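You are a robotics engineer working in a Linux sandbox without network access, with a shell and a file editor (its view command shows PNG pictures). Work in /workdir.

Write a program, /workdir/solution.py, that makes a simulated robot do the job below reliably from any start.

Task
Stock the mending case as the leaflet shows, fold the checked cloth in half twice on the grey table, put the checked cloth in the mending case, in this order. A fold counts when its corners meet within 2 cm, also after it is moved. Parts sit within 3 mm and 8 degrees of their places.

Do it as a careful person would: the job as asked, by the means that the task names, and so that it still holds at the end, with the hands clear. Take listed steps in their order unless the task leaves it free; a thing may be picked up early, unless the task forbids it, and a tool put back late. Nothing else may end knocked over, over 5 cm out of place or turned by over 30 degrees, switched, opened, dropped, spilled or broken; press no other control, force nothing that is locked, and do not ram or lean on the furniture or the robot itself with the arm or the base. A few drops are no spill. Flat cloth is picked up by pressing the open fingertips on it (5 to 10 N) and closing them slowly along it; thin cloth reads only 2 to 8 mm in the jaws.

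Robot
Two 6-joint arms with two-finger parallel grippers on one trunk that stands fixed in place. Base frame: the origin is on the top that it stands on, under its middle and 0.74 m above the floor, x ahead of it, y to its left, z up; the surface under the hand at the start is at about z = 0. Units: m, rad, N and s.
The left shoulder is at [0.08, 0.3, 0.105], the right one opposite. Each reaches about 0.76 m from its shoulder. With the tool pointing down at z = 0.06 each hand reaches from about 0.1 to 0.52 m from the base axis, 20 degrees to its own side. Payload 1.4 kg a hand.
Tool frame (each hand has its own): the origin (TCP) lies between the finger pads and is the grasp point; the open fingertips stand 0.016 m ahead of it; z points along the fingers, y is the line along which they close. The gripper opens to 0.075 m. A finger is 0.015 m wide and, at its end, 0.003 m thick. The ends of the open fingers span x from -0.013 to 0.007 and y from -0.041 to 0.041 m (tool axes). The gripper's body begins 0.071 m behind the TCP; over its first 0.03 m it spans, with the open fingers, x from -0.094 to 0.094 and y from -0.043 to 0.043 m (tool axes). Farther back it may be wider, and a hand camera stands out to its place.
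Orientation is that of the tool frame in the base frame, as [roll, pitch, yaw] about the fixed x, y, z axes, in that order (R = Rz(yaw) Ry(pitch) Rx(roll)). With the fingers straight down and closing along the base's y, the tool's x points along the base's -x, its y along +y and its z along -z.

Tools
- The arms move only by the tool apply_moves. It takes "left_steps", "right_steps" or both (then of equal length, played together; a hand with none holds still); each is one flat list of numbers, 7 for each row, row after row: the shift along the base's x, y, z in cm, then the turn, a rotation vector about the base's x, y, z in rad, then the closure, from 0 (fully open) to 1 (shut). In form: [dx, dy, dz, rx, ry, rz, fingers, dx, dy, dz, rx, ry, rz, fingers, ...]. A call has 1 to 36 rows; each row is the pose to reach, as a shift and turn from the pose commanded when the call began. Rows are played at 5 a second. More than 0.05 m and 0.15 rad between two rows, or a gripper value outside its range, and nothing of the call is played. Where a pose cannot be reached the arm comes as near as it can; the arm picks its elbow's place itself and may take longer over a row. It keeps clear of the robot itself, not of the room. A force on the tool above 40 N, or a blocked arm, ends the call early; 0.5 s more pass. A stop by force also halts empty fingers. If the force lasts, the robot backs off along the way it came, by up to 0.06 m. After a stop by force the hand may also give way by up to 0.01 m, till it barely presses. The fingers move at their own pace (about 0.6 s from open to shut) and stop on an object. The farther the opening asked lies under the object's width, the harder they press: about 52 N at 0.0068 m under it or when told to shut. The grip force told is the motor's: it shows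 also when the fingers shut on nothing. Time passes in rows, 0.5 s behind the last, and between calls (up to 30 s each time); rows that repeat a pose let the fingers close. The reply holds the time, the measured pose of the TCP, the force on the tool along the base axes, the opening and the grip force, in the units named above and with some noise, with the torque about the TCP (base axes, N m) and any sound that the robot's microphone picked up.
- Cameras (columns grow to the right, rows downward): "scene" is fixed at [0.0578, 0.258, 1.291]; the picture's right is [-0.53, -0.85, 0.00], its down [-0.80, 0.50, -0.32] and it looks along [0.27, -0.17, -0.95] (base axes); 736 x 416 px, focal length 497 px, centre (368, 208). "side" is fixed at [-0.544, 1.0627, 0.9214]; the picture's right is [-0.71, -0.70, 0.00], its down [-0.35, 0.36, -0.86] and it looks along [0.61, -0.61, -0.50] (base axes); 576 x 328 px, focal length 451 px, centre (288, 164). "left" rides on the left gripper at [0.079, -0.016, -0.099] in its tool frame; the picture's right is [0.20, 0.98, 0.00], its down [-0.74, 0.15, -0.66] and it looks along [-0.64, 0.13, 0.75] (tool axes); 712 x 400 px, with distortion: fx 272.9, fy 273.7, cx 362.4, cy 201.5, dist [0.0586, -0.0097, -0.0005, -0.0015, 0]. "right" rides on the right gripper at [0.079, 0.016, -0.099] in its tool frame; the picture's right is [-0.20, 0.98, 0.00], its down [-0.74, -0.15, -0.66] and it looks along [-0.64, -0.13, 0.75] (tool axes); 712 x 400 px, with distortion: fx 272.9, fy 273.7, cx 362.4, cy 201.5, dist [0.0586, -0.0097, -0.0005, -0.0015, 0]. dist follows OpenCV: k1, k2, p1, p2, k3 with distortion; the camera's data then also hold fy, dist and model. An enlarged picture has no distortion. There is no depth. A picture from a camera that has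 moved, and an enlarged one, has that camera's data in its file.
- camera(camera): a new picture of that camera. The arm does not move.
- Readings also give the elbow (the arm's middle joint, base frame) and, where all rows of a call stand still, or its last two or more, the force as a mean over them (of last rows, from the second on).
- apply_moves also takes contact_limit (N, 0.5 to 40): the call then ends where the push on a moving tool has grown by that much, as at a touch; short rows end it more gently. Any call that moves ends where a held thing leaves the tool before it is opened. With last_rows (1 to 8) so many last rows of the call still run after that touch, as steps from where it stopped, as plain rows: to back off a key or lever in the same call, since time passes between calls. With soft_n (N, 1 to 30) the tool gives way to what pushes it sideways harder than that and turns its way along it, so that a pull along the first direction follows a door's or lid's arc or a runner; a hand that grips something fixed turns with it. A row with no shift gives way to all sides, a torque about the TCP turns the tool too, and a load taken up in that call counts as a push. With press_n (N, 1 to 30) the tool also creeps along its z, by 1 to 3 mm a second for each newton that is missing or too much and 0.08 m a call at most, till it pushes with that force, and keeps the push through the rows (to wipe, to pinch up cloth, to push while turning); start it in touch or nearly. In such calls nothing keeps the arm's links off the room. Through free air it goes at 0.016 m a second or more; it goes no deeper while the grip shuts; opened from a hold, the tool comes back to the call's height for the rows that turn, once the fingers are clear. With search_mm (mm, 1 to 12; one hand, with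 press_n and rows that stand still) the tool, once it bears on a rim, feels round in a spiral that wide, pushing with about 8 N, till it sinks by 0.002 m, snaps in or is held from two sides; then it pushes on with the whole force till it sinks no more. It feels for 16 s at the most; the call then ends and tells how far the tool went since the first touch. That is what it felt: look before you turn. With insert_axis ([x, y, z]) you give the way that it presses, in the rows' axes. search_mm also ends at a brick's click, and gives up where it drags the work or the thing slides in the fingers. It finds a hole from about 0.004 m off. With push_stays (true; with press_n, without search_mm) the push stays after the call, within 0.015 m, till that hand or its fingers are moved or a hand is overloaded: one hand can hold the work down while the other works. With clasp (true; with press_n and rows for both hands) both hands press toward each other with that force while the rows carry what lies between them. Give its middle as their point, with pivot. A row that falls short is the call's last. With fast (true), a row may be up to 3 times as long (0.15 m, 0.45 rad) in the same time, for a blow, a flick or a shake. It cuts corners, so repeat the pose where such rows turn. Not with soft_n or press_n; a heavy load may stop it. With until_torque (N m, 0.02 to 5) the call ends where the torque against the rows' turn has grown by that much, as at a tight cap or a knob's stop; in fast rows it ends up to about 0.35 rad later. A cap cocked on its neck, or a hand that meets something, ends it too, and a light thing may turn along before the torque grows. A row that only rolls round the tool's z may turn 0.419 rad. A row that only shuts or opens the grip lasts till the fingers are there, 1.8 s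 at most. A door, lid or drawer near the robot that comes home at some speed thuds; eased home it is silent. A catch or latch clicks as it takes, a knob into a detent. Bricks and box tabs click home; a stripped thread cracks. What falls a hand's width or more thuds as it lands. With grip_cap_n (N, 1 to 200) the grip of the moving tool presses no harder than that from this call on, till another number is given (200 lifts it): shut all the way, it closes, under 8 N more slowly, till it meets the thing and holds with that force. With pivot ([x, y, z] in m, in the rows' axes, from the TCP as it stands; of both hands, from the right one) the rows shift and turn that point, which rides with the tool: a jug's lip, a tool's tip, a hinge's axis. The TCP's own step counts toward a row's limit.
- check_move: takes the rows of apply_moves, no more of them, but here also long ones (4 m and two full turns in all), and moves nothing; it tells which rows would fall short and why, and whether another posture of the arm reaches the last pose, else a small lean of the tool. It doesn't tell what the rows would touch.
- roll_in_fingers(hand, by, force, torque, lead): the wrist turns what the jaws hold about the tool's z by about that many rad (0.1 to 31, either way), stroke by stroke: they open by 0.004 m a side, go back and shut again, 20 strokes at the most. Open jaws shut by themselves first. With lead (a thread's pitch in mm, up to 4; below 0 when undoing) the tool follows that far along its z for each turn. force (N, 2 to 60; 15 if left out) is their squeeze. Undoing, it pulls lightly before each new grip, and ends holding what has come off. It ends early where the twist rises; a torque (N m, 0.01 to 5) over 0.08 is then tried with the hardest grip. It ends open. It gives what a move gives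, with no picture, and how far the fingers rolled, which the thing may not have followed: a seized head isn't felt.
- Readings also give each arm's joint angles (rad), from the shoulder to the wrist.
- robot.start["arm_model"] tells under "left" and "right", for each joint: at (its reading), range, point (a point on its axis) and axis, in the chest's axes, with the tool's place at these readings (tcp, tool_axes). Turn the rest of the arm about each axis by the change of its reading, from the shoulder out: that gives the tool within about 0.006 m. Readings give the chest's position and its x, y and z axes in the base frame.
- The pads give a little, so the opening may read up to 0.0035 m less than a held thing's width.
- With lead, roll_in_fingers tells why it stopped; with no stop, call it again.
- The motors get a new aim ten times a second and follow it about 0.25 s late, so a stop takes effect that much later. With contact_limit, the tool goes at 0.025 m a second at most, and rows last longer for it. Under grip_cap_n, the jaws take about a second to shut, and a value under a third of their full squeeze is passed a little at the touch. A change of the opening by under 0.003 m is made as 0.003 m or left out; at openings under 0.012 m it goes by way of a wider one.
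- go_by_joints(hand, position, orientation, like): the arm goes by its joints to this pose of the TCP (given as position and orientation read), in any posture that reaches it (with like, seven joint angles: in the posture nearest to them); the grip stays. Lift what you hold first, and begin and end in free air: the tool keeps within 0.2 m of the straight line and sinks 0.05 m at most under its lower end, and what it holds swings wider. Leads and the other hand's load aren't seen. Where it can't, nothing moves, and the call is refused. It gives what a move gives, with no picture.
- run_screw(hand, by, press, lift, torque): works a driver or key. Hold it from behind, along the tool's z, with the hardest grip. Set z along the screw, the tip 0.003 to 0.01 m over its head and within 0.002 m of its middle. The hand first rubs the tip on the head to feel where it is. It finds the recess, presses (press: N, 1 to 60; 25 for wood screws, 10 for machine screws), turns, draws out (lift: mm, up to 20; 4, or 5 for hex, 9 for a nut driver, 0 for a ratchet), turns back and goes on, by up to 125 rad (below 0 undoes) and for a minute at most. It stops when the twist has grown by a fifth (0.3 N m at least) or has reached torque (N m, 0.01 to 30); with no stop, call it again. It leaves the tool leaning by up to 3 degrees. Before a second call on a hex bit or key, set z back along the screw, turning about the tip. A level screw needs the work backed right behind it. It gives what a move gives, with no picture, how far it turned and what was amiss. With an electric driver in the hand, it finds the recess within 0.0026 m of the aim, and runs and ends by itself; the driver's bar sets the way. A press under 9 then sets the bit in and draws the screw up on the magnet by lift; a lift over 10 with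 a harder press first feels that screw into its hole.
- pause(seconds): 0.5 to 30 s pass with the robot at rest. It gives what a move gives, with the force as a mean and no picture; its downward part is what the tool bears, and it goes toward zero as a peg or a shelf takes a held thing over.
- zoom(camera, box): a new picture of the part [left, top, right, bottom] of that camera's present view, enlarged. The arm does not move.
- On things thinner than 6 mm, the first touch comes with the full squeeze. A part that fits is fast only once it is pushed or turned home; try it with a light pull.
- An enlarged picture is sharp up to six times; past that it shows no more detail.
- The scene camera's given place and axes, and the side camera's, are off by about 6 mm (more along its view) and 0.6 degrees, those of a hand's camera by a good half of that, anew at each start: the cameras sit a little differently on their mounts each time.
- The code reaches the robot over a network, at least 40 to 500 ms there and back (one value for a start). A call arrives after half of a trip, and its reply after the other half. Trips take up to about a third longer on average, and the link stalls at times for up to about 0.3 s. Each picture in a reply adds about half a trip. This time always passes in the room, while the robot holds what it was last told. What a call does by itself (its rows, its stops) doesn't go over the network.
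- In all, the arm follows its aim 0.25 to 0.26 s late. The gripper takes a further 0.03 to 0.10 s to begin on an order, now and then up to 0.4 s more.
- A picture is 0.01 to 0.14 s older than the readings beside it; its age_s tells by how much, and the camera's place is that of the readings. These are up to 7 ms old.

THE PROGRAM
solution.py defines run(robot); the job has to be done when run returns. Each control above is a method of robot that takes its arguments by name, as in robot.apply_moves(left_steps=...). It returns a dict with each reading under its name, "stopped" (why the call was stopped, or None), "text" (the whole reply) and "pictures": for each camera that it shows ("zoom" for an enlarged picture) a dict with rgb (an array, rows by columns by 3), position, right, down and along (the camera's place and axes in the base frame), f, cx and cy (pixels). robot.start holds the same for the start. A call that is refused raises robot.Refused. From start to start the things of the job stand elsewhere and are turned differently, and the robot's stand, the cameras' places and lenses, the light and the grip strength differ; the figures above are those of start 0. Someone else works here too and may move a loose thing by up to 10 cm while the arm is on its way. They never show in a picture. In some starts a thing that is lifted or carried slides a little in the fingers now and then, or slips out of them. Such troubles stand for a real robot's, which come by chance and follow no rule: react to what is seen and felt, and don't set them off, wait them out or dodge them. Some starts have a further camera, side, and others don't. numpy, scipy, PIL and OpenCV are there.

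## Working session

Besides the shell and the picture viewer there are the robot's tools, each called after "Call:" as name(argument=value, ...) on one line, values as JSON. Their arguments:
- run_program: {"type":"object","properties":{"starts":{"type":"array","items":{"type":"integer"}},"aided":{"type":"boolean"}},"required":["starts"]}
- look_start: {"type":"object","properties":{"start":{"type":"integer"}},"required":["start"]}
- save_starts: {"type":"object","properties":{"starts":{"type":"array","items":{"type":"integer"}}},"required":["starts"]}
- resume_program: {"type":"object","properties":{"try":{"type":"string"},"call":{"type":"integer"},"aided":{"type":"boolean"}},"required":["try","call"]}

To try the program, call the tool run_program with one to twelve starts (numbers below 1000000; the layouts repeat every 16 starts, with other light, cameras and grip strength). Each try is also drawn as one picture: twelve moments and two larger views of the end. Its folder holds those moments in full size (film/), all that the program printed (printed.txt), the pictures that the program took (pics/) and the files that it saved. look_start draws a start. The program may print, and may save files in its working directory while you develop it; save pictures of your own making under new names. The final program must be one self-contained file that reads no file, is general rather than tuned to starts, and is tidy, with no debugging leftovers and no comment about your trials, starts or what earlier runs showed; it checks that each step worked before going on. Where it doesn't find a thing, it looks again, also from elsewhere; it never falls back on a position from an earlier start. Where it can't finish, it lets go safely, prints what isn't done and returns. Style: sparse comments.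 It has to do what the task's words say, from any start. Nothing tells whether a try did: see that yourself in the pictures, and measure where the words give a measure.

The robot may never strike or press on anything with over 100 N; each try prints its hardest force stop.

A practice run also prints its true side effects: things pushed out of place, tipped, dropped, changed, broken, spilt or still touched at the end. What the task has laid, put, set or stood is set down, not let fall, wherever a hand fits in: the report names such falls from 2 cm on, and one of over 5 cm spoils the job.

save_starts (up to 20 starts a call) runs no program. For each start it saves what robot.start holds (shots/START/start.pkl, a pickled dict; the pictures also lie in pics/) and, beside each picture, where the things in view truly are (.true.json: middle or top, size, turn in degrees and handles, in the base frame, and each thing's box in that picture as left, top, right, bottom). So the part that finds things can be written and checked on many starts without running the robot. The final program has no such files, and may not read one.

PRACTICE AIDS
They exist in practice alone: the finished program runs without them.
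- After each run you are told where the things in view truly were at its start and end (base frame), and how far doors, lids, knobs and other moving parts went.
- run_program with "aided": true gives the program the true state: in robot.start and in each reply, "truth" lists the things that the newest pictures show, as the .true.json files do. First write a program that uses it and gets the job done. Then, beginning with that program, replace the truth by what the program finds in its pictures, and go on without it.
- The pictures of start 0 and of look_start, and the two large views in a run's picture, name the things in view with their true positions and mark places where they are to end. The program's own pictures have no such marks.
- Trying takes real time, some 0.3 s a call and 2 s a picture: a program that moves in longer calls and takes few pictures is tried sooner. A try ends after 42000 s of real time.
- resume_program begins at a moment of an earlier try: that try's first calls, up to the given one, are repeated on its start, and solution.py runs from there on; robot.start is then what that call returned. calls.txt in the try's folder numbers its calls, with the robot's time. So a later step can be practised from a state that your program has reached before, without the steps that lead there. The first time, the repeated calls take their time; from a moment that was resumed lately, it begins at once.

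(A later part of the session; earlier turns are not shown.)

```bash
cd /workdir && cat src/7_cloth.py
```

```text
# -------------------------------------------------------- seeing the cloth

CLOTH, LAYER = .333, .00105
CHECK = CLOTH / 20


def cloth_evidence(views, points, doubt=.2, favour=1):
    """Above zero where the views show blue at the points, below zero where they show none. Near views count more."""
    points, evidence = points + 2 * LAYER * Z, np.zeros(points.shape[:-1])
    for view in views:
        pixels, weight = view.project(points), view.eye[2] / ((points - view.eye) ** 2).sum(-1)
        evidence += weight ** favour * (lookup(view.blueness, pixels) - doubt) * view.shows(pixels)
    return evidence


class Sheet:
    """The rectangle round the cloth, and the share of it that the cloth fills."""

    def __init__(self, frame, size, filled=1.):
        self.frame, self.size, self.filled = frame, np.array(size), filled
    def __repr__(self): return f'sheet {np.round(place(self.frame)[:2] * 1000)} {heading(self.frame[:3, 0]):.2f} {np.round(self.size * 1000)} {self.filled:.2f}'  #D

    def folds(self, play=.04, filled=.78):
        """How often the cloth is folded in half; None if its outline fits no such folds."""
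        halved = self.size < .75 * CLOTH
        return halved.sum() if self.filled > filled and (abs(self.size - CLOTH / (1 + halved)) < play).all() else None

    def points(self, spare=0.):
        return apply(self.frame, grid(*[np.linspace(-half, half, 12) for half in self.size / 2 + spare], [0]))

    def edges(self):
        """For each edge: a frame in its middle with x inward, and the cloth's length and width from there."""
        return [(self.frame @ pose(0 * Z, rot(i * PI / 2 * Z)) @ pose(-self.size[i % 2] / 2 * X), *np.roll(self.size, i))
                for i in range(4)]

    def corners(self):
        return [edge @ pose(-width / 2 * Y) for edge, _, width in self.edges()]

    def facing(self, direction):
        """The same rectangle with its x axis as near to the direction as can be, and across it if it is a strip."""
        edge, *size = max(self.edges(), key=lambda each: (each[1] < .75 * each[2], each[0][:3, 0] @ direction))
        return Sheet(pose(place(self.frame), edge), size, self.filled)

    def arc(self, drift, turn):
        """Closely spaced motions that drift and turn the cloth evenly; the drift turns along with the cloth."""
        middle = place(self.frame)
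        shares = np.pad(np.linspace(0, 1, int((norm(drift) + .11 * abs(turn)) / .011) + 2), 2, 'edge')
        chords = (shares * np.sinc(shares * turn / 2 / PI))[:, None] * (rot(np.outer(shares * turn / 2, Z)) @ drift)
        return pose(middle + chords, rot(np.outer(shares * turn, Z))) @ pose(-middle)

    def tows(self, drift, turn):
        """Spots by which to tow the cloth so that friction turns it as asked, each with the drift that fits it.

        A long stretch of cloth that is pushed ahead of the spot would pleat.
        """
        middle = place(self.frame)
        rests, spots = (self.points(spare) - middle for spare in (-.01, -.035))
        drifts = drift + grid(span(.24, .01), span(.24, .01), [0])
        drags = unit(drifts[:, None] + turn * np.cross(Z, rests))
        force, moment = drags.mean(1), np.cross(rests, drags)[..., 2:].mean(1)
        off_line = abs(force @ np.cross(Z, spots).T - moment) / (norm(force)[:, None] + 1e-6)
        lead = unit(force) @ spots.T
        pushed = (unit(force) @ rests.T).max(1, keepdims=True) - lead
        misfit = norm(drifts - drift)[:, None] + 5 * off_line + .2 * abs(lead - .04) + 2 * np.maximum(pushed - .13, 0)
        return zip(misfit.min(0), middle + spots, drifts[misfit.argmin(0)])


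def find_sheet(views, room, direction):
    def patch_areas(mask):
        _, labels, stats, _ = cv2.connectedComponentsWithStats(mask)
        return mask * stats[labels, cv2.CC_STAT_AREA] * step ** 2

    step = .0015
    along_x, along_y = span(TABLE_HALF[0], step), span(TABLE_HALF[1], step)
    points = room.grounded(apply(room.table, grid(along_x, along_y, [0]))).reshape(len(along_x), -1, 3)
    blue = (cloth_evidence(views, points, favour=3) > 0).astype(np.uint8)
    blue[blue > 0] = body_distance(points[blue > 0] + .01 * Z) > .01
    blue = cv2.morphologyEx(blue, cv2.MORPH_OPEN, np.ones((3, 3)))
    blue[patch_areas(blue) < .0001] = 0
    areas = patch_areas(cv2.morphologyEx(blue, cv2.MORPH_CLOSE, cv2.getStructuringElement(cv2.MORPH_ELLIPSE, (31, 31))))
    if areas.max() < .004:
        return None
    middle, size, degrees = cv2.minAreaRect(points[areas == areas.max(), :2].astype(np.float32))
    return Sheet(planar(np.array([*middle, np.radians(degrees)])), size, areas.max() / np.prod(size)).facing(direction)


def find_corner(views, guess, along, across, reach=.03, turned=True):
    """The corner near the guess from which the cloth extends along and across; None if there is none."""
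    coarse, fine = (reach + .02, reach + .04, .002, span(.24, .06)), (.032, .06, .0008, span(.15, .025))
    for outside, inside, step, turns in (coarse, fine):
        steps = np.arange(-outside, inside, step)
        fits = []
        for turn in turns if turned else [0]:
            axes = np.array([along, across]) @ rot(turn * Z).T
            evidence = cloth_evidence(views, guess + grid(steps, steps) @ axes, .08).reshape(len(steps), -1) * step ** 2
            sums = evidence[::-1, ::-1].cumsum(0).cumsum(1)[::-1, ::-1]
            offset = steps[[*np.unravel_index(sums.argmax(), sums.shape)]] - step / 2
            fits.append((sums.max() - evidence.clip(0).sum(), (evidence > 0).sum() * step ** 2, offset, axes))
        _, area, offset, (along, across) = max(fits, key=lambda fit: fit[0])
        if area < .0004 or offset.min() < .006 - outside:
            return None
        guess = guess + offset @ [along, across]
    return guess


def edge_turn(views, corner, across):
    """How far the edge that runs from the corner is turned from this direction; the cloth lies to its right."""
    steps, reach = span(.04, .001), np.arange(.01, .125, .003)
    evidence = cloth_evidence(views, corner + grid(steps, reach) @ [np.cross(across, Z), across], .08).reshape(len(steps), -1)
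    lines = grid(span(.004, .001), span(.25, .01))
    rows = np.round((lines @ [np.ones(len(reach)), reach] - steps[0]) / .001).astype(int)
    beyond = evidence[::-1].cumsum(0)[::-1][rows, np.arange(len(reach))].sum(1)
    return -lines[(beyond - abs(lines[:, 1])).argmax(), 1]


def stripe_phase(view, spot, along):
    """The phase at the spot of the stripes that cross this direction, as a unit complex number; 0 if none show."""
    offsets = grid(span(.046, .002), span(.022, .002))
    pixels = view.project(spot + offsets @ [along, np.cross(Z, along)])
    weights = np.exp(-norm(offsets / [.018, .009]) ** 2 / 2) * view.shows(pixels) + 1e-9
    shades = lookup(view.tints[1] - view.tints[0], pixels)
    turns, scales = grid(np.arange(-.8, .41, .04), np.arange(.8, 1.3, .04)).T
    waves = np.exp(1j * PI / CHECK * offsets @ (scales * [np.cos(turns), np.sin(turns)]))
    fits = weights * (shades - np.average(shades, weights=weights)) @ waves / weights.sum()
    best = fits[abs(fits).argmax()]
    return best / abs(best) if abs(best) > .04 else 0


# ----------------------------------------------------------------- folding

PEAK_FORCE, PIN_FORCE = 18, 3.5
T = {}  #D


def squeeze(rig, poses, opening, shut=.001, cap=200):
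    """Shut the fingers slowly while the hands take the poses given for each opening."""
    openings = np.r_[np.linspace(opening, .012, 10)[1:], np.full(8, shut)]
    for _ in range(4):
        try:
            return rig.play({arm: ([posed(max(each, .01)) for each in openings], openings)
                             for arm, posed in poses.items()}, grip_cap_n=cap)
        except Stopped as stop:
            # Cloth that gives way between the fingers is reported as a lost hold.
            if 'left the tool' not in str(stop):
                raise
            openings = openings[openings <= max(shut, *(arm.gap for arm in poses))]


class Fold:
    """Both hands pinch up the far end of the cloth and bring it onto the other end."""

    def __init__(self, rig, sheet):
        self.rig, self.arms = rig, rig.arms
        edge, _, width = min(sheet.edges(), key=lambda each: each[0][0, 0])
        self.onward = edge[:3, 0]
        self.corners = {arm: place(edge) - width / 2 * self.inward(arm) for arm in self.arms}
        self.insets, self.splays = dict(zip(self.arms, self.INSETS)), dict(zip(self.arms, self.SPLAYS))
        self.lags = dict.fromkeys(self.arms, 0.)

    def inward(self, arm):
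        return np.cross(Z, self.onward) * (1 if arm is self.rig.left else -1)

    def tool(self, arm, onward, height, tilt=0., opening=0.):
        """The pose with the rear fingertip at this place from the hand's corner; a tilt points the fingers back."""
        turn = rot(tilt * np.cross(Z, self.onward))
        matrix = turn @ hand_down(heading(self.inward(arm)), self.splays[arm])
        point = self.insets[arm] * self.inward(arm) + onward * self.onward + (height + .006 * abs(matrix[2, 0])) * Z
        return pose(self.corners[arm], rot(-self.lags[arm] * Z)) @ at_tip(point + opening / 2 * turn @ self.onward, matrix)

    def go(self, *stops, arms=None, step=.012, opening=None):
        self.rig.carry({arm: [self.tool(arm, *stop) for stop in stops] for arm in arms or self.arms}, step, opening)

    def overview(self):
        return self.rig.look(np.vstack([corner + grid([-.1, .1], [-.1, .1], [0]) for corner in self.corners.values()]))

    def corner_in(self, views, arm, along, reach):
        return find_corner(views, self.corners[arm], along, self.inward(arm), reach)

    def see_corners(self, arms, toward, reach=.03):
        overview = self.overview()
        for arm in arms:
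            corner = self.corner_in([arm.look(), overview], arm, toward * self.onward, reach)
            dev_corner(arm, corner)  #D
            if corner is None:
                raise Trouble('a corner of the cloth is not where it should be')
            self.corners[arm] = corner

    def spacing(self):
        return norm(self.corners[self.rig.left] - self.corners[self.rig.right])

    def shift_corners(self, onward):
        self.corners = {arm: corner + onward * self.onward for arm, corner in self.corners.items()}

    def square_up(self, middle, onward):
        spacing, self.onward = self.spacing() + self.STRETCH, onward
        self.corners = {arm: middle - spacing / 2 * self.inward(arm) for arm in self.arms}

    def within_reach(self):
        """Splay the hands as far as they need to reach their corners; returns whether that is enough."""
        for arm in self.arms:
            while not arm.reaches(np.array([self.tool(arm, self.FARTHEST, height) for height in (-.01, .02)]), .08).all():
                self.splays[arm] += .04
                if self.splays[arm] > .82:
                    return False
        return True

    def take_up(self):
        arms = self.arms
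        self.rig.take_places({arm: shifted(self.tool(arm, .05, .05), -.07 * (self.LAYERS - 1) * self.inward(arm))
                              for arm in arms}, .04)
        for attempt in range(4):
            self.pinch(arms, attempt)
            dev('GAP', *[arm.gap * 1000 for arm in self.arms])  #D
            arms = self.missed()
            if not arms:
                return
        raise Trouble('the fingers did not catch the cloth')

    def missed(self):
        return [arm for arm in self.arms if arm.gap < 1.2 * LAYER]

    def pinch(self, arms, attempt):
        """Gather the edge between one fingertip on the cloth and one that sweeps in from beside it."""
        depths = dict(zip(self.arms, np.add(self.DEPTHS, .002 * attempt)))
        opening = max(depths.values()) + .008

        def tool(arm, height, gap):
            if self.LAYERS == 1:
                return self.tool(arm, depths[arm] - opening, height, -.03, gap)
            return self.tool(arm, depths[arm], height, -.0022 / max(gap, .025), -gap)

        def pressed(arm, gap):
            return arm.pressing(shifted(tool(arm, 0, gap), self.LEAD * self.onward), self.FORCE, self.PUSH * self.onward)

        for arm in arms:
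            arm.set_opening(opening)
        self.rig.carry({arm: [tool(arm, .04, opening)] for arm in arms})
        self.see_corners(arms, 1)
        self.within_reach()
        for arm in arms:
            arm.settle(tool(arm, .002 + .005 * self.LAYERS, opening))
        self.rig.play({arm: ([arm.pressing(tool(arm, 0, opening), self.FORCE * share) for share in (0, .3, .6, 1, 1)], None)
                       for arm in arms})
        dev_now(self.rig, 'pressed'); dev_look(arms)  #D
        self.rig.play({arm: ([pressed(arm, opening)], None) for arm in arms})
        dev_now(self.rig, 'loaded')  #D
        squeeze(self.rig, {arm: partial(pressed, arm) for arm in arms}, opening)
        dev_now(self.rig, 'shut'); dev_look(arms)  #D
        self.rig.carry({arm: [shifted(arm.tool, height * Z) for height in (0, .012)] for arm in arms}, .006)

    def settle(self, *stop):
        for arm in self.arms:
            arm.settle(self.tool(arm, *stop), .008)

    def pin_and_open(self, onward, toward, opening, arms):
        """Hold the cloth down with one finger while the other one opens, a little higher, onward or back."""
        openings = np.r_[0, 0, np.linspace(0, opening, 7)]
        forces = np.minimum(2 * np.arange(9), PIN_FORCE)
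        self.rig.play({arm: ([arm.pressing(self.tool(arm, onward + min(toward, 0) * gap, 0, -.07 * toward, gap), force)
                              for gap, force in zip(openings, forces)], openings) for arm in arms})
        self.rig.carry({arm: [shifted(arm.tool, height * Z) for height in (.006, .05)] for arm in arms}, .008)
        dev_now(self.rig, 'open')  #D

    def stroke(self, onward, toward, length):
        self.go(*[(onward - .012, .05, -.08 * toward)] * 3, opening=0)
        self.go((onward - .012, .014, -.08 * toward), (onward, .008, -.08 * toward), step=.008)
        self.pin_and_open(onward, toward, length, self.arms)

    def leave(self):
        self.rig.carry({arm: [shifted(arm.goal, .02 * Z), shifted(arm.goal, .05 * Z - .06 * self.inward(arm))]
                        for arm in self.arms})
        [arm.look() for arm in self.arms]  #D


class FirstFold(Fold):
    """The cloth is lifted and laid down turned over, so that the crease left by the pinch ends up lying flat."""
    LAYERS, INSETS, DEPTHS, SPLAYS, STRETCH = 1, (.021, .021), (.032, .032), (.15, .15), .011
    FORCE, LEAD, PUSH, FARTHEST = 9, 0, 0, -.016
    SHORT, SKEW, ALONG = .013, .02, .009

    def aim_at_other_end(self):
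        """Take the corners of the lying end as the goal, as far as the spacing of the held ones allows."""
        (left, right), spacing = self.arms, self.spacing()
        self.see_corners(self.arms, 1, .05)
        dev_held(self.arms); dev_now(self.rig, 'aimed')  #D
        self.corners[right] = self.corners[right] + self.SKEW * self.onward
< truncated lines 289-446 >
...       dev_now(self.rig, 'open'); dev_step(self)  #D
        left, right = self.arms
        self.insets = {left: .022, right: .042}
        self.stroke(onward - .02, 1, .066)
        dev_step(self)  #D
        self.leave()
        self.see_corners([right], -1)
        right.stand_aside(self.corners[right] + grid(span(.12, .04), span(.12, .04), [0]))
        self.arms, self.corners[left], self.insets[left], self.splays[left] = [left], self.corners[right], 0, .1
        self.lags[left] = -PI / 4
        left.travel(self.tool(left, -.07, .05))
        self.stroke(-.058, 1, .072)


TOW_PATH = [(.11, -.015), (.07, -.01), (.035, -.005), (0, 0), (-.055, .018), (-.102, -.008), (-.106, -.055), (-.086, -.095)]


def astride(corner, lean, inward, height, gap):
    """The pose over a corner with the inner fingertip at this place and the outer one a little lower."""
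    turn = rot(-.003 / max(gap + .003, .024) * Y)
    return corner @ at_tip([inward, 0, height] - gap / 2 * turn @ X, turn @ hand_down(-PI / 2, lean))


class Folder:
    """Folds the cloth and lays it in the case."""

    def __init__(self, rig):
        self.rig, self.room, self.failures = rig, rig.room, 0
        self.sheet = self.peak = self.depth = None
        self.beside = max(self.tray[1, 3] + .15, .55 * self.tray[1, 3] + .08) * Y

    @property
    def tray(self):
        return self.room.case @ pose(TRAY_MIDDLE, rot(PI / 2 * Z))

    def survey(self):
        """See all of the cloth, with a hand camera too where the scene camera's sight is blocked or too slanting."""
        rig = self.rig
        unseen = area = self.sheet.points(.04) if self.sheet else self.room.free_spots(.05)
        direction, views = self.sheet.frame[:3, 0] if self.sheet else X, []
        for attempt in range(6):
            if attempt < 2:
                rig.stand_aside(area)
                views = [rig.look(area + .3 * (area - area.mean(0)))]
            else:
                views += rig.look_closer(unseen)
            self.sheet = find_sheet(views, self.room, direction)
            unseen = area = self.sheet.points(.015) if self.sheet else self.room.free_spots(.05)
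            if self.sheet:
                steepness = unit(place(rig.scene.frame) - area.mean(0))[2]
                slanting = attempt < 3 and self.sheet.folds() != 0 and steepness < .85
                unseen = area[cloth_evidence(views[1:] if slanting else views, area) == 0]
                if len(unseen) <= .02 * attempt * len(area):
                    dev_cloth(self.sheet)  #D
                    return self.sheet
        raise Trouble('the cloth was not found')

    def slides(self, goal, turn):
        """Fingertip spots, drift and turn of slides toward the goal, best first. An open cloth needs both hands."""
        rig, sheet, middle = self.rig, self.sheet, place(self.sheet.frame)
        long = sheet.size > .75 * CLOTH
        across = Y if long.all() else sheet.frame[:3, long.argmax()] * np.sign(sheet.frame[1, long.argmax()])
        choices = []
        for part, detour in product(turn * np.array([1, .75, .5, 0]), np.outer([0, .014, .04], abs(turn) * (X + .6 * Y))):
            drift = rot(-part / 2 * Z) @ (goal + detour - middle) / np.sinc(part / 2 / PI)
            left_over = .12 * abs(turn - part) + .5 * norm(detour)
            if long.any():
                lead = .06 * unit(drift)[0] * long.all()
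                pair = middle + np.outer([.12, -.12], across)
                choices += [(left_over + abs(ahead - lead) / 2, dict(zip(rig.arms, pair + ahead * X)), drift, part)
                            for ahead in span(.06 if long.all() else .03, .03)]
            if not long.all():
                choices += [(left_over + misfit + .01 * norm(spot - place(arm.root)), {arm: spot}, fitting, part)
                            for misfit, spot, fitting in sheet.tows(drift, part) for arm in rig.arms]
        return [choice[1:] for choice in sorted(choices, key=lambda choice: choice[0])]

    def plan_slides(self, goal, turn):
        """The cloth's motions and the hands' ways for the slides that there is room for."""
        def room_round(points):
            return np.minimum(self.room.distance(points), body_distance(points)).min()

        def ways_for(arm, points, turns):
            for twist in (0, .5, -.5, 1, -1):
                yaws = heading(arm.outward(points.mean(0))) + turns - turns.mean() + twist
                way = np.array(arm.leaning(at_tip(points, hand_down(yaws))))
                if arm.clearance(shifted(way, (.01 + points[0, 2]) * Z), 0, alone=True).min() > .012:
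                    yield way

        def apart(ways):
            joints = [backward(arm.root, way) for arm, way in zip(self.rig.arms, ways)]
            return min(self.rig.left.apart(*joints).min(), .04) if ways[1:] else .04

        area, offered = self.sheet.points(-.008) + .012 * Z, []
        for spots, drift, part in self.slides(goal, turn):
            if offered.count(set(spots)) == (2 if self.sheet.folds() else 5):
                continue
            motions = self.sheet.arc(drift, part)
            tracks = {arm: self.room.grounded(apply(motions, [spot])[:, 0]) for arm, spot in spots.items()}
            if any(abs(norm(flat(track - place(arm.root))) - .39).max() > .2 for arm, track in tracks.items()):
                continue
            if room_round(apply(motions, area)) < min(room_round(area) - .005, .005):
                continue
            ways = max(product(*(ways_for(arm, track, heading(motions[:, :3, 0])) for arm, track in tracks.items())),
                       key=apart, default=None)
            if ways and apart(ways) > .02:
                offered.append(set(spots))
                yield motions, dict(zip(spots, ways))

    def slide(self, goal, turn):
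        """Slide the cloth along an arc under the fingertips."""
        rig = self.rig
        for motions, ways in self.plan_slides(goal, turn):
            with suppress(Trouble):
                for arm in rig.arms:
                    if arm not in ways:
                        arm.stand_aside(apply(motions[::4], self.sheet.points(.05)).reshape(-1, 3))
                rig.take_places({arm: arm.raised(way[0], .05) for arm, way in ways.items()}, 0)
                if rig.allows({arm: [*way, arm.raised(way[-1], .06)] for arm, way in ways.items()}):
                    break
        else:
            raise Trouble('there is no room to slide the cloth')
        rig.carry({arm: [shifted(way[0], .01 * Z)] for arm, way in ways.items()})
        try:
            rig.play({arm: ([arm.pressing(tool, min(2 * row, 3)) for row, tool in enumerate(way)], None)
                      for arm, way in ways.items()})
        finally:
            distances = sum(norm(flat(tip(way[:-3]) - tip(arm.tool))) for arm, way in ways.items())
            self.sheet.frame = motions[distances.argmin()] @ self.sheet.frame
        between = np.mean([place(arm.root) for arm in ways], 0)
        for arm in sorted(ways, key=lambda arm: -arm.tool[0, 3]):
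            away = .13 * (place(arm.root) - between)
            rig.carry({arm: [shifted(ways[arm][-1], lift) for lift in (.014 * Z, .05 * Z + away)]})
        dev('slide', goal, turn, *[arm.side for arm in ways], *[tip(w[[0, -1]])[:, :2].round(2).ravel() for w in ways.values()], 'expect', self.sheet)  #D
        self.survey()

    def arrange(self, goal, yaw, play=.016):
        for attempt in range(7):
            turn = rotvec(pose(goal, rot(yaw * Z)) @ inverse(self.sheet.frame))[2]
            if max(.13 * abs(turn), norm(place(self.sheet.frame) - goal)) < play + .003 * attempt:
                return
            self.slide(goal, turn)
        raise Trouble('the cloth does not slide')

    def fold(self, kind):
        if kind is FirstFold:
            self.sheet = self.sheet.facing(X)
            self.arrange(self.beside + [.3, .16, 0], 0)
        else:
            # Where the case is near, the strip lies aslant, so that the right hand reaches it and lands clear of the case.
            slant = np.clip(4 * self.beside[1] + .2, 0, .22)
            self.arrange(np.array([.28 - .18 * slant, min(self.beside[1] + .14, .135), 0]), slant - PI / 2)
        fold = kind(self.rig, self.sheet)
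        if not fold.within_reach():
            raise Trouble('the cloth is out of reach')
        dev('splays', *fold.splays.values()); save_state(self, self.rig, f'ready{kind.LAYERS}')  #D
        self.sheet = fold.make(self.beside)
        self.survey()

    def fold_twice(self):
        folds = self.survey().folds()
        while folds != 2:
            if folds is None:
                raise Trouble('the cloth does not lie flat and square')
            self.fold((FirstFold, SecondFold)[folds])
            if self.sheet.folds() != folds + 1:
                raise Trouble('a fold did not come out right')
            save_state(self, self.rig, f'fold{folds + 1}')  #D
            folds += 1

    def pinch_peak(self, arm):
        """Take hold of the corner where both folds meet. Returns its frame, with x along the diagonal."""
        peak = min(self.sheet.corners(), key=lambda corner: norm(place(corner) - self.peak)) @ pose(0 * Z, rot(PI / 4 * Z))
        peak[:3, 3], opening = self.room.grounded(place(peak)), .053 + .004 * self.failures
        leans = np.arange(0, .9, .02)
        tools = astride(peak, leans, .045, .025, opening)
        lean = leans[(arm.reaches(tools, .08) + np.minimum(arm.clearance(tools, opening), .015)).argmax()]
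        arm.set_opening(opening)
        arm.travel(*arm.leaning([astride(peak, lean, .045, .05, opening)]))
        spots = grid(np.arange(-.02, .06, .001), span(.03, .001), [.003])
        covered = spots[cloth_evidence([arm.look()], apply(peak, spots)) > 0, 0]
        if len(covered) < 100 or covered[12] < -.015:
            raise Trouble('the folded cloth is not where it was seen')
        self.depth = depth = covered[12] + opening - .021
        dev('NOTE peak depth', depth * 1000)  #D
        arm.settle(astride(peak, lean, depth, .025, opening))
        arm.look()  #D
        arm.follow([arm.pressing(astride(peak, lean, depth, height, opening), share * PEAK_FORCE)
                    for height, share in ((.014, 0), (.008, 0), (.004, .3), (.004, .7), (.004, 1), (.004, 1))])
        squeeze(self.rig, {arm: lambda gap: arm.pressing(
            astride(peak, lean, depth + min(opening - gap, .01), .004, gap), PEAK_FORCE)}, opening, 0, 25)
        arm.look(); dev_cloth('shut')  #D
        with suppress(Stopped):
            self.rig.carry({arm: [shifted(arm.tool, height * Z) for height in (0, .035)]})
        dev('GAP', arm.gap * 1000); arm.look(); dev_cloth('lifted')  #D
        if arm.gap < .7 * LAYER:
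            raise Trouble('the fingers did not catch the folded cloth')
        return peak

    def watch_case(self):
        follow_case(self.rig, [self.sheet.points(.02) + WALL_TOP * Z])

    def tow(self, peak, stop, height):
        """Tow the cloth by its peak to the stop, unless that lies behind. Returns the peak's new frame."""
        if unit(flat(stop - place(peak))) @ peak[:3, 0] > .5 or norm(stop - place(peak)) < .005:
            return peak
        way = []
        for spot in np.linspace(flat(place(peak)) + stop * Z, stop, int(norm(stop - place(peak)) / .011) + 2)[1:]:
            peak = pose(spot, rot(heading(apply(peak, .15 * X) - spot) * Z))
            way.append(peak @ at_tip([self.depth - .007, 0, height], hand_down(-PI / 2)))
        try:
            self.rig.carry({self.rig.right: way})
        finally:
            self.peak = tip(self.rig.right.tool)
        self.sheet.frame = peak @ pose(CLOTH / 8 ** .5 * X, rot(-PI / 4 * Z))
        return peak

    def draw_in(self):
        """Tow the cloth over the side wall of the case, and swing it round so that it ends square to the tray."""
        rig, arm = self.rig, self.rig.right
        rig.left.stand_aside(grid(np.linspace(.1, .55, 8), np.linspace(-.4, .2, 12), [0]))
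        peak = self.pinch_peak(arm)
        for stop in TOW_PATH + TOW_PATH[-1:]:
            before = self.tray
            self.watch_case()
            pushes_wall = place(inverse(before) @ self.tray)[0] < -.012
            dev('NOTE pushed', place(inverse(before) @ self.tray)[0] * 1000, pushes_wall)  #D
            peak = self.tow(peak, apply(self.tray, [*stop, 0]), .083 if pushes_wall else .043)
        laid = shifted(arm.goal, apply(self.tray, [.002, .012, .013]) - flat(place(self.tray)) - tip(arm.goal) * Z)
        rig.carry({arm: [laid if arm.clearance([laid], .03)[0] > 0 else shifted(laid, .018 * Z)]})
        arm.look(); dev_cloth('laid'); dev('GAP', arm.gap * 1000, 'room', arm.clearance([laid], .03))  #D
        arm.follow([shifted(arm.goal, gap / 4 * Z) for gap in (.012, .02, .03)], [.012, .02, .03])
        arm.withdraw()

    def overhang(self):
        self.watch_case()
        square = Sheet(inverse(self.tray) @ self.sheet.frame, [CLOTH / 2] * 2)
        dev('NOTE overhang', (abs(square.points()[:, :2]).max() - (CASE_SIDE - WALL)) * 1000)  #D
        return abs(square.points()[:, :2]).max() - (CASE_SIDE - WALL)

    def stow(self):
        if self.failures:
            self.survey()
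        if self.peak is None:
            self.rig.stand_aside(self.room.case_area())
            self.watch_case()
            self.arrange(flat(apply(self.tray, [.275, .02, 0])), heading(-self.tray[:3, 0]), .025)
            self.peak = apply(self.sheet.frame, CLOTH / 4 * (X + Y))
            save_state(self, self.rig, 'slid')  #D
        if self.overhang() > .09:
            self.draw_in()
            self.survey()
        for _ in range(4):
            if self.overhang() < .004:
                return
            askew = heading((inverse(self.tray) @ self.sheet.frame)[:3, 0])
            self.slide(flat(place(self.tray)), PI / 4 - (askew + PI / 4) % (PI / 2))
        if self.overhang() > .01:
            raise Trouble('the cloth does not lie inside the case')

    def recover(self):
        """Lower what the hands hold, open them and lift them clear."""
        for arm in self.rig.arms:
            arm.retake_aim()
        holding = [arm for arm in self.rig.arms if arm.opening < .002 and arm.gap > .7 * LAYER]
        if holding:
            with suppress(*SETBACKS):
                self.rig.carry({arm: [shifted(arm.goal, min(.02 - tip(arm.goal)[2], 0) * Z)] for arm in holding})
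        for arm in self.rig.arms:
            if arm in holding or tip(arm.tool)[2] < .04:
                with suppress(*SETBACKS):
                    arm.set_opening(max(arm.gap, .03))
                    arm.withdraw()

    def persist(self, step):
        for self.failures in range(5):
            try:
                return step()
            except SETBACKS as trouble:
                dev('TROUBLE', trouble, [(x.name, x.lineno) for x in traceback.extract_tb(trouble.__traceback__)])  #D
                reason = trouble
                self.recover()
        raise reason
```

```bash
cd /workdir && sed -n 285,450p src/7_cloth.py
```

```text
        (left, right), spacing = self.arms, self.spacing()
        self.see_corners(self.arms, 1, .05)
        dev_held(self.arms); dev_now(self.rig, 'aimed')  #D
        self.corners[right] = self.corners[right] + self.SKEW * self.onward
        across = unit(self.corners[right] - self.corners[left])
        middle = (self.corners[left] + self.corners[right]) / 2 + self.ALONG * across
        self.onward = np.cross(across, Z)
        self.corners = {left: middle - spacing / 2 * across, right: middle + spacing / 2 * across}
        self.within_reach()

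    def make(self, beside):
        self.take_up()
        self.go((.02, .08, .1), (.02, .16, .4))
        self.square_up(beside + [.47, .19, 0], -X)
        self.go((.01, .27, .8), (.01, .34, 1.1), (.01, .34, 1.1))
        self.rig.call('pause', seconds=4)
        dev_now(self.rig, 'hanging')  #D
        self.splays = dict(zip(self.arms, self.SPLAYS))
        self.go((.02, .322, 1.05), (.075, .29, .8), (.2, .16, .3))
        dev_now(self.rig, 'trailing'); dev_look(self.arms)  #D
        self.shift_corners(.045)
        self.go((.115, .12, .1), (.06, .06))
        short = self.SHORT
        self.aim_at_other_end()
        arc = [(short + back, height) for back, height in ((.028, .06), (.011, .032), (.009, .03))]
        self.go(arc[0], arc[1], arc[1])
        self.aim_at_other_end()
        self.go(arc[2], (short + .002, .012))
        self.settle(short, .007)
        dev_now(self.rig, 'down'); dev_look(self.arms)  #D
        gaps = np.array([.008, .02, .035, .05, .05])
        self.rig.play({arm: ([self.tool(arm, short - .85 * gap, .008, 0, gap) for gap in gaps], gaps) for arm in self.arms})
        dev_now(self.rig, 'wide'); dev_look(self.arms)  #D
        self.go((short - .044, .04, 0, .05), step=.008)
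        dev_now(self.rig, 'open'); dev_look(self.arms)  #D
        self.go(*[(short - .007, .04)] * 2, opening=0)
        self.settle(short - .007, .022)
        pat = (.016, 0), (.012, 1), (.008, 2), (.004, 3), (.002, 4), (.002, 4), (.002, 0), (.01, 0)
        self.rig.play({arm: ([arm.pressing(self.tool(arm, short - .014 + height / 3, height), force)
                              for height, force in pat], None) for arm in self.arms})
        dev_now(self.rig, 'flat')  #D
        self.leave()
        return Sheet(pose(np.mean([*self.corners.values()], 0) - CLOTH / 4 * X), [CLOTH / 2, CLOTH])


class SecondFold(Fold):
    """The far end is turned over onto the near one. The right hand has the corners, the left one the first fold."""
    LAYERS, INSETS, DEPTHS, SPLAYS, STRETCH = 2, (.028, .032), (.024, .0285), (.6, .55), .005
    FORCE, LEAD, PUSH, FARTHEST = 14, .005, 2, 0
    TILT, LANDING = .35, -.027
    PEEK, LIFT = (.03, .035), (.03, .08)
    HIGH = (-.17, .12, .1), (-.17, .17, .2)
    DOWN = (-.185, .115, .3), (-.15, .112, TILT), (-.11, .095, TILT), (-.085, .075, TILT)
    NEAR = (-.085, .05, TILT), (-.069, .035, TILT)

    def corner_in(self, views, arm, along, reach):
        """The raised first fold looks askew, and nearer to the other corner than it is."""
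        if arm is self.rig.right:
            return super().corner_in(views, arm, along, reach)
        corner = find_corner(views, self.corners[arm], along, self.inward(arm), reach, turned=False)
        dev('NOTE width', 0. if corner is None else (self.corners[self.rig.right] - corner) @ self.inward(arm) * 1000)  #D
        return None if corner is None else corner - .013 * self.inward(arm)

    def see_corners(self, arms, toward, reach=.03):
        super().see_corners(arms, toward, reach)
        if self.rig.left in arms and abs(self.spacing() - CLOTH / 2) > .04:
            raise Trouble('the folded cloth has not the width that it should have')

    def missed(self):
        """The right hand has also missed where the lower layer stays behind on the table."""
        right = self.rig.right
        self.go(*[self.PEEK] * 2)
        behind = tip(right.tool) + grid(span(.006, .002) - .026, span(.03, .002)) @ [self.onward, self.inward(right)]
        covered = (cloth_evidence([right.look()], self.rig.room.grounded(behind)) > 0).mean()
        dev('NOTE behind', covered); dev_now(self.rig, 'checked'); dev_look(self.arms)  #D
        empty = super().missed()
        arms = [arm for arm in self.arms if arm in empty or arm is right and covered > .12]
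        if arms:
            self.go((.026, .014), (.026, .006))
            self.pin_and_open(.03, -1, .042, arms)
        return arms

    def track_lying_end(self, reach, lag):
        """Follow the lying end, which the pull drags along and turns. The left hand lags by this share of the turn."""
        left, right = self.arms
        views = [self.overview(), right.look()]
        corner = find_corner(views, self.corners[right], -self.onward, self.inward(right), reach)
        dev_corner(right, corner)  #D
        if corner is not None:
            turn = edge_turn(views, corner, self.inward(right))
            across = rot((1 - lag) * turn * Z) @ (self.corners[left] - self.corners[right])
            self.corners, self.onward = {left: corner + across, right: corner}, rot(turn * Z) @ self.onward
            self.lags[left] += lag * turn
            dev('NOTE heading', heading(-self.onward))  #D

    def shortfall(self, sign):
        """How much less cloth than usual lies beyond the right fingers, as the stripes behind them tell."""
        right = self.rig.right
        spot = flat(tip(right.tool)) - .055 * self.onward - .008 * self.inward(right) + .016 * Z
        expected = 6 * (2.2 * LAYER - right.gap)
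        phase = sign * stripe_phase(right.look(), spot, -self.onward) / np.exp(1j * PI * expected / CHECK)
        return expected + np.angle(phase + 1e-9) * CHECK / PI

    def pull_to_end(self):
        """Pull level, so that the new fold rolls on, and return where to land.

        An upper half that tows the lower one is lifted off it.
        """
        right, onward, usual, towed, shortfalls = self.rig.right, -.058, self.LANDING, 0, []
        for _ in range(7):
            self.settle(onward, .021, self.TILT)
            before = self.corners[right]
            self.track_lying_end(.03, lag=1)
            if not shortfalls:
                second_stripe = self.corners[right] - .02 * self.onward + .025 * self.inward(right)
                sign = -np.sign(stripe_phase(right.look(), second_stripe + 2 * LAYER * Z, -self.onward).real)
            shortfalls.append(self.shortfall(sign))
            landing = usual + .82 * np.median(shortfalls[-3:])
            moved = (self.corners[right] - before) @ self.onward
            onward, towed = onward - moved, towed + moved
            dev('NOTE roll', onward * 1000, moved * 1000, 'landing', landing * 1000, shortfalls[-1] * 820); dev_now(self.rig, 'pull')  #D
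            if onward > landing - .006:
                break
            onward = min(onward + .02, landing - .003)
            if towed > .011:
                self.go((-.058, .075, self.TILT), (-.048, .055, self.TILT), (min(onward, -.036), .033, self.TILT))
                usual, towed = self.LANDING - .003, 0
        return landing

    def make(self, beside):
        self.take_up()
        self.go(self.LIFT)
        held = np.mean([*self.corners.values()], 0)
        middle = held + (.28 - held[0]) / self.onward[0] * self.onward
        self.square_up(middle + max(beside[1] + .13 - middle[1], 0) * Y, self.onward)
        dev('NOTE aside', (beside[1] + .13 - middle[1]) * 1000, heading(-self.onward))  #D
        dev_now(self.rig, 'lift'); dev_look(self.arms)  #D
        self.go(*self.HIGH)
        self.splays = dict(zip(self.arms, (.68, .44)))
        dev_now(self.rig, 'high'); dev_look(self.arms)  #D
        self.go(*self.DOWN)
        dev_now(self.rig, 'low'); dev_look(self.arms)  #D
        self.shift_corners(.04)
        self.track_lying_end(.05, lag=0)
        self.insets[self.rig.left] -= .002
        dev_held(self.arms)  #D
        self.go(*self.NEAR)
        landing = self.pull_to_end()
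        self.settle(landing, .01, self.TILT)
        dev_now(self.rig, 'down'); dev_step(self)  #D
        self.stroke_open(landing)
        self.leave()
        return Sheet(pose(self.corners[self.rig.right] + CLOTH / 4 * (X + Y)), [CLOTH / 2, CLOTH / 2])

    def stroke_open(self, onward):
        """Let go of the pinched ridge, which now lies folded back, and stroke it flat."""
        gaps = np.array([.008, .014, .02, .02])
        self.rig.play({arm: ([self.tool(arm, onward + gap / 2, .01, self.TILT, -gap) for gap in gaps], gaps)
                       for arm in self.arms})
        dev_now(self.rig, 'wide')  #D
        self.go((onward + .022, .02, self.TILT, -.02), (onward + .035, .05, .2, -.02), step=.006)
        dev_now(self.rig, 'open'); dev_step(self)  #D
        left, right = self.arms
        self.insets = {left: .022, right: .042}
        self.stroke(onward - .02, 1, .066)
        dev_step(self)  #D
```

```bash
cd /workdir && sed -i 's/float(l.split()\[-1\])\*1000/float(l.split()[-2])*1000/' t193.py && grep -h 'cloth sheet' runs/206_start2/log.txt | tail -2; python3 t193.py '18[6-9]|19[0-25]|206'; python3 t193.py '206'
```

```text
147 226s  cloth sheet [288.  20.] -1.56 [176. 351.] 0.91 | 03:-16,-10 z1,1 12:-9,1 z1,3 | max 18 0.014 0.54
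251 343s  cloth sheet [327.  50.] 0.32 [170. 184.] 0.92 | @267,-66 3:-8,-4,-1 2:-7,-8,-13 1:-10,5,-13 | max 17 0.021 0.28
near 26 c0 c3 c2 rel c1 [ 1.2 -0.4 11.2 -2.6 -3.2 10.3 -7.   1.3  0.6] sd [4.  3.9 1.1 4.2 3.3 2.3 2.7 1.8 0.7]
  before 3-0 [-12.7  -0.2   1.4] [2.  3.8 1.1] 2-1 [-5.5  5.5  1.4] [1.6 2.8 0.8]
  slopes y: 3-0 [ 1.3 -2.7] 2-1 [ 4.8 -1.4]
  stow 12 [ 0.9  1.9  0.3 -0.7  4.3  0.6 -1.4  2.6 -0.2] sd [1.9 3.1 1.  1.5 2.7 1.6 1.  1.4 0.6]
far 29 c0 c3 c2 rel c1 [-1.  -0.1 11.1 -5.8 -4.4 11.5 -6.9 -3.7  0.6] sd [7.1 4.9 2.2 5.5 4.  3.  3.4 4.4 0.5]
  before 3-0 [-12.5  -2.4   0.7] [2.1 3.6 2.2] 2-1 [-5.4  0.6  1.6] [1.6 3.7 1.1]
  slopes y: 3-0 [ 6.3 -2.8] 2-1 [ 8.4 -4.2]
  stow 23 [ 3.1  1.3  0.7 -0.3  4.7  0.4 -1.2  4.2  0.2] sd [2.4 4.3 1.1 1.8 2.9 1.5 1.6 1.6 0.8]
near 8 c0 c3 c2 rel c1 [-0.5  0.7 10.8 -2.4 -3.4 10.5 -8.5  1.7  0.2] sd [4.3 4.4 1.3 4.4 3.5 1.3 1.8 1.9 0.4]
  before 3-0 [-13.6  -2.1   1.1] [1.3 2.4 0.8] 2-1 [-6.   5.9  1.4] [1.1 3.6 0.7]
  slopes y: 3-0 [ 5.3 -3.1] 2-1 [ 4.  -0.6]/workdir/t193.py:28: RuntimeWarning: Mean of empty slice.
  S=np.array([(r['b']-r['b'][3])-(r['a']-r['a'][3]) for r in G if r['b'] is not None]); print('  stow',len(S),S.mean(0)[:3].ravel(),'sd',S.std(0)[:3].ravel())
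numpy/_core/_methods.py:144: RuntimeWarning: invalid value encountered in scalar divide
  ret = ret.dtype.type(ret / rcount)
Traceback (most recent call last):
  File "/workdir/t193.py", line 28, in <module>
    S=np.array([(r['b']-r['b'][3])-(r['a']-r['a'][3]) for r in G if r['b'] is not None]); print('  stow',len(S),S.mean(0)[:3].ravel(),'sd',S.std(0)[:3].ravel())
                                                                                                                ~~~~~~~~~^^^^
IndexError: invalid index to scalar variable.
```

```bash
cd /workdir && cat > t207.py <<'E'
import sys,numpy as np
from t193 import *
F=[r for r in rows if r['top']<29]
for k,G in dict(near=[r for r in F if r['h']>.15],far=[r for r in F if r['h']<=.15],all=F).items():
    A=np.array([r['a'] for r in G]); A[:,:2,0]-=np.array([-27-r['base'] for r in G])[:,None]
    S=np.array([(r['b']-r['b'][3])-(r['a']-r['a'][3]) for r in F if r['b'] is not None])
    print(k)
    for dy in (-2,0,2,4):
        o=[]
        for dx in (-6,-4,-3,-2,-1,0,2):
            B=A.copy(); B[:,:2,0]+=dx; B[:,:2,1]+=dy
            o.append('%.2f/%.2f'%((M(B)<=20).mean(),(M(B[:,None]+S[None])<=20).mean()))
        print(dy,*o)
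E
python3 t207.py '18[6-9]|19[0-25]|206'; cat score.py; tail -13 finals.txt
```

```text
near
-2 1.00/0.80 1.00/0.78 0.92/0.75 0.92/0.71 0.92/0.66 0.88/0.61 0.88/0.47
0 1.00/0.83 1.00/0.82 1.00/0.80 0.96/0.76 0.92/0.70 0.92/0.65 0.88/0.52
2 1.00/0.82 1.00/0.84 1.00/0.82 1.00/0.79 0.96/0.74 0.96/0.68 0.92/0.55
4 0.96/0.78 1.00/0.82 1.00/0.80 1.00/0.79 0.96/0.74 0.96/0.69 0.85/0.56
far
-2 0.52/0.54 0.59/0.57 0.66/0.58 0.66/0.58 0.72/0.59 0.72/0.57 0.72/0.54
0 0.59/0.56 0.69/0.57 0.69/0.58 0.72/0.59 0.72/0.59 0.72/0.58 0.76/0.53
2 0.62/0.55 0.69/0.57 0.72/0.57 0.72/0.58 0.72/0.56 0.76/0.56 0.79/0.51
4 0.62/0.54 0.69/0.55 0.69/0.54 0.76/0.54 0.72/0.52 0.72/0.51 0.76/0.47
all
-2 0.75/0.66 0.78/0.67 0.78/0.66 0.78/0.64 0.82/0.62 0.80/0.59 0.80/0.51
0 0.78/0.69 0.84/0.69 0.84/0.68 0.84/0.67 0.82/0.64 0.82/0.61 0.82/0.53
2 0.80/0.68 0.84/0.70 0.85/0.69 0.85/0.68 0.84/0.64 0.85/0.62 0.85/0.53
4 0.78/0.65 0.84/0.68 0.84/0.66 0.87/0.66 0.84/0.62 0.84/0.60 0.80/0.51
"""score.py : corner distances of the unaided tries, from finals.txt (start, then 12 numbers in mm)"""
import numpy as np,sys
for l in open('finals.txt'):
    if not l.strip() or (sys.argv[1:] and not l.startswith(sys.argv[1])): continue
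    k,*v=l.split(); C=np.array(v[:12],float).reshape(4,3); D=C[:,None]-C; d=np.linalg.norm(D,axis=-1); f=np.linalg.norm(D[...,:2],axis=-1)
    print(k,'3D %.1f'%d.max(),'flat %.1f'%f.max(),'| 01 %.0f 32 %.0f 03 %.0f 12 %.0f 02 %.0f 13 %.0f'%(d[0,1],d[3,2],d[0,3],d[1,2],d[0,2],d[1,3]),'| c0-c1',D[0,1],'c3-c2',D[3,2],'c2-c1',D[2,1],'OK' if d.max()<=20 else 'FAIL',*v[12:])
194/600 329 -164 18 326 -168 6 328 -161 6 327 -155 18
194/601 384 -265 17 373 -267 6 377 -253 6 382 -251 18
194/602 369 -173 20 376 -162 6 381 -156 7 374 -169 15
194/603 312 -331 17 320 -312 6 323 -305 7 324 -312 14
194/604 391 -65 20 389 -66 6 391 -60 6 393 -55 17
194/605 311 -215 20 325 -209 6 329 -197 6 328 -196 12
194/606 362 -76 18 360 -71 6 360 -68 8 366 -69 17
194/607 377 -90 18 377 -82 6 382 -74 7 377 -87 17
194/608 363 -83 11 358 -111 6 361 -111 8 361 -85 11
194/609 342 -213 18 338 -210 6 343 -201 6 343 -205 16
194/610 352 -313 26 337 -334 6 336 -330 7 348 -307 13
194/611 341 -309 17 341 -311 6 344 -304 7 342 -299 16
```

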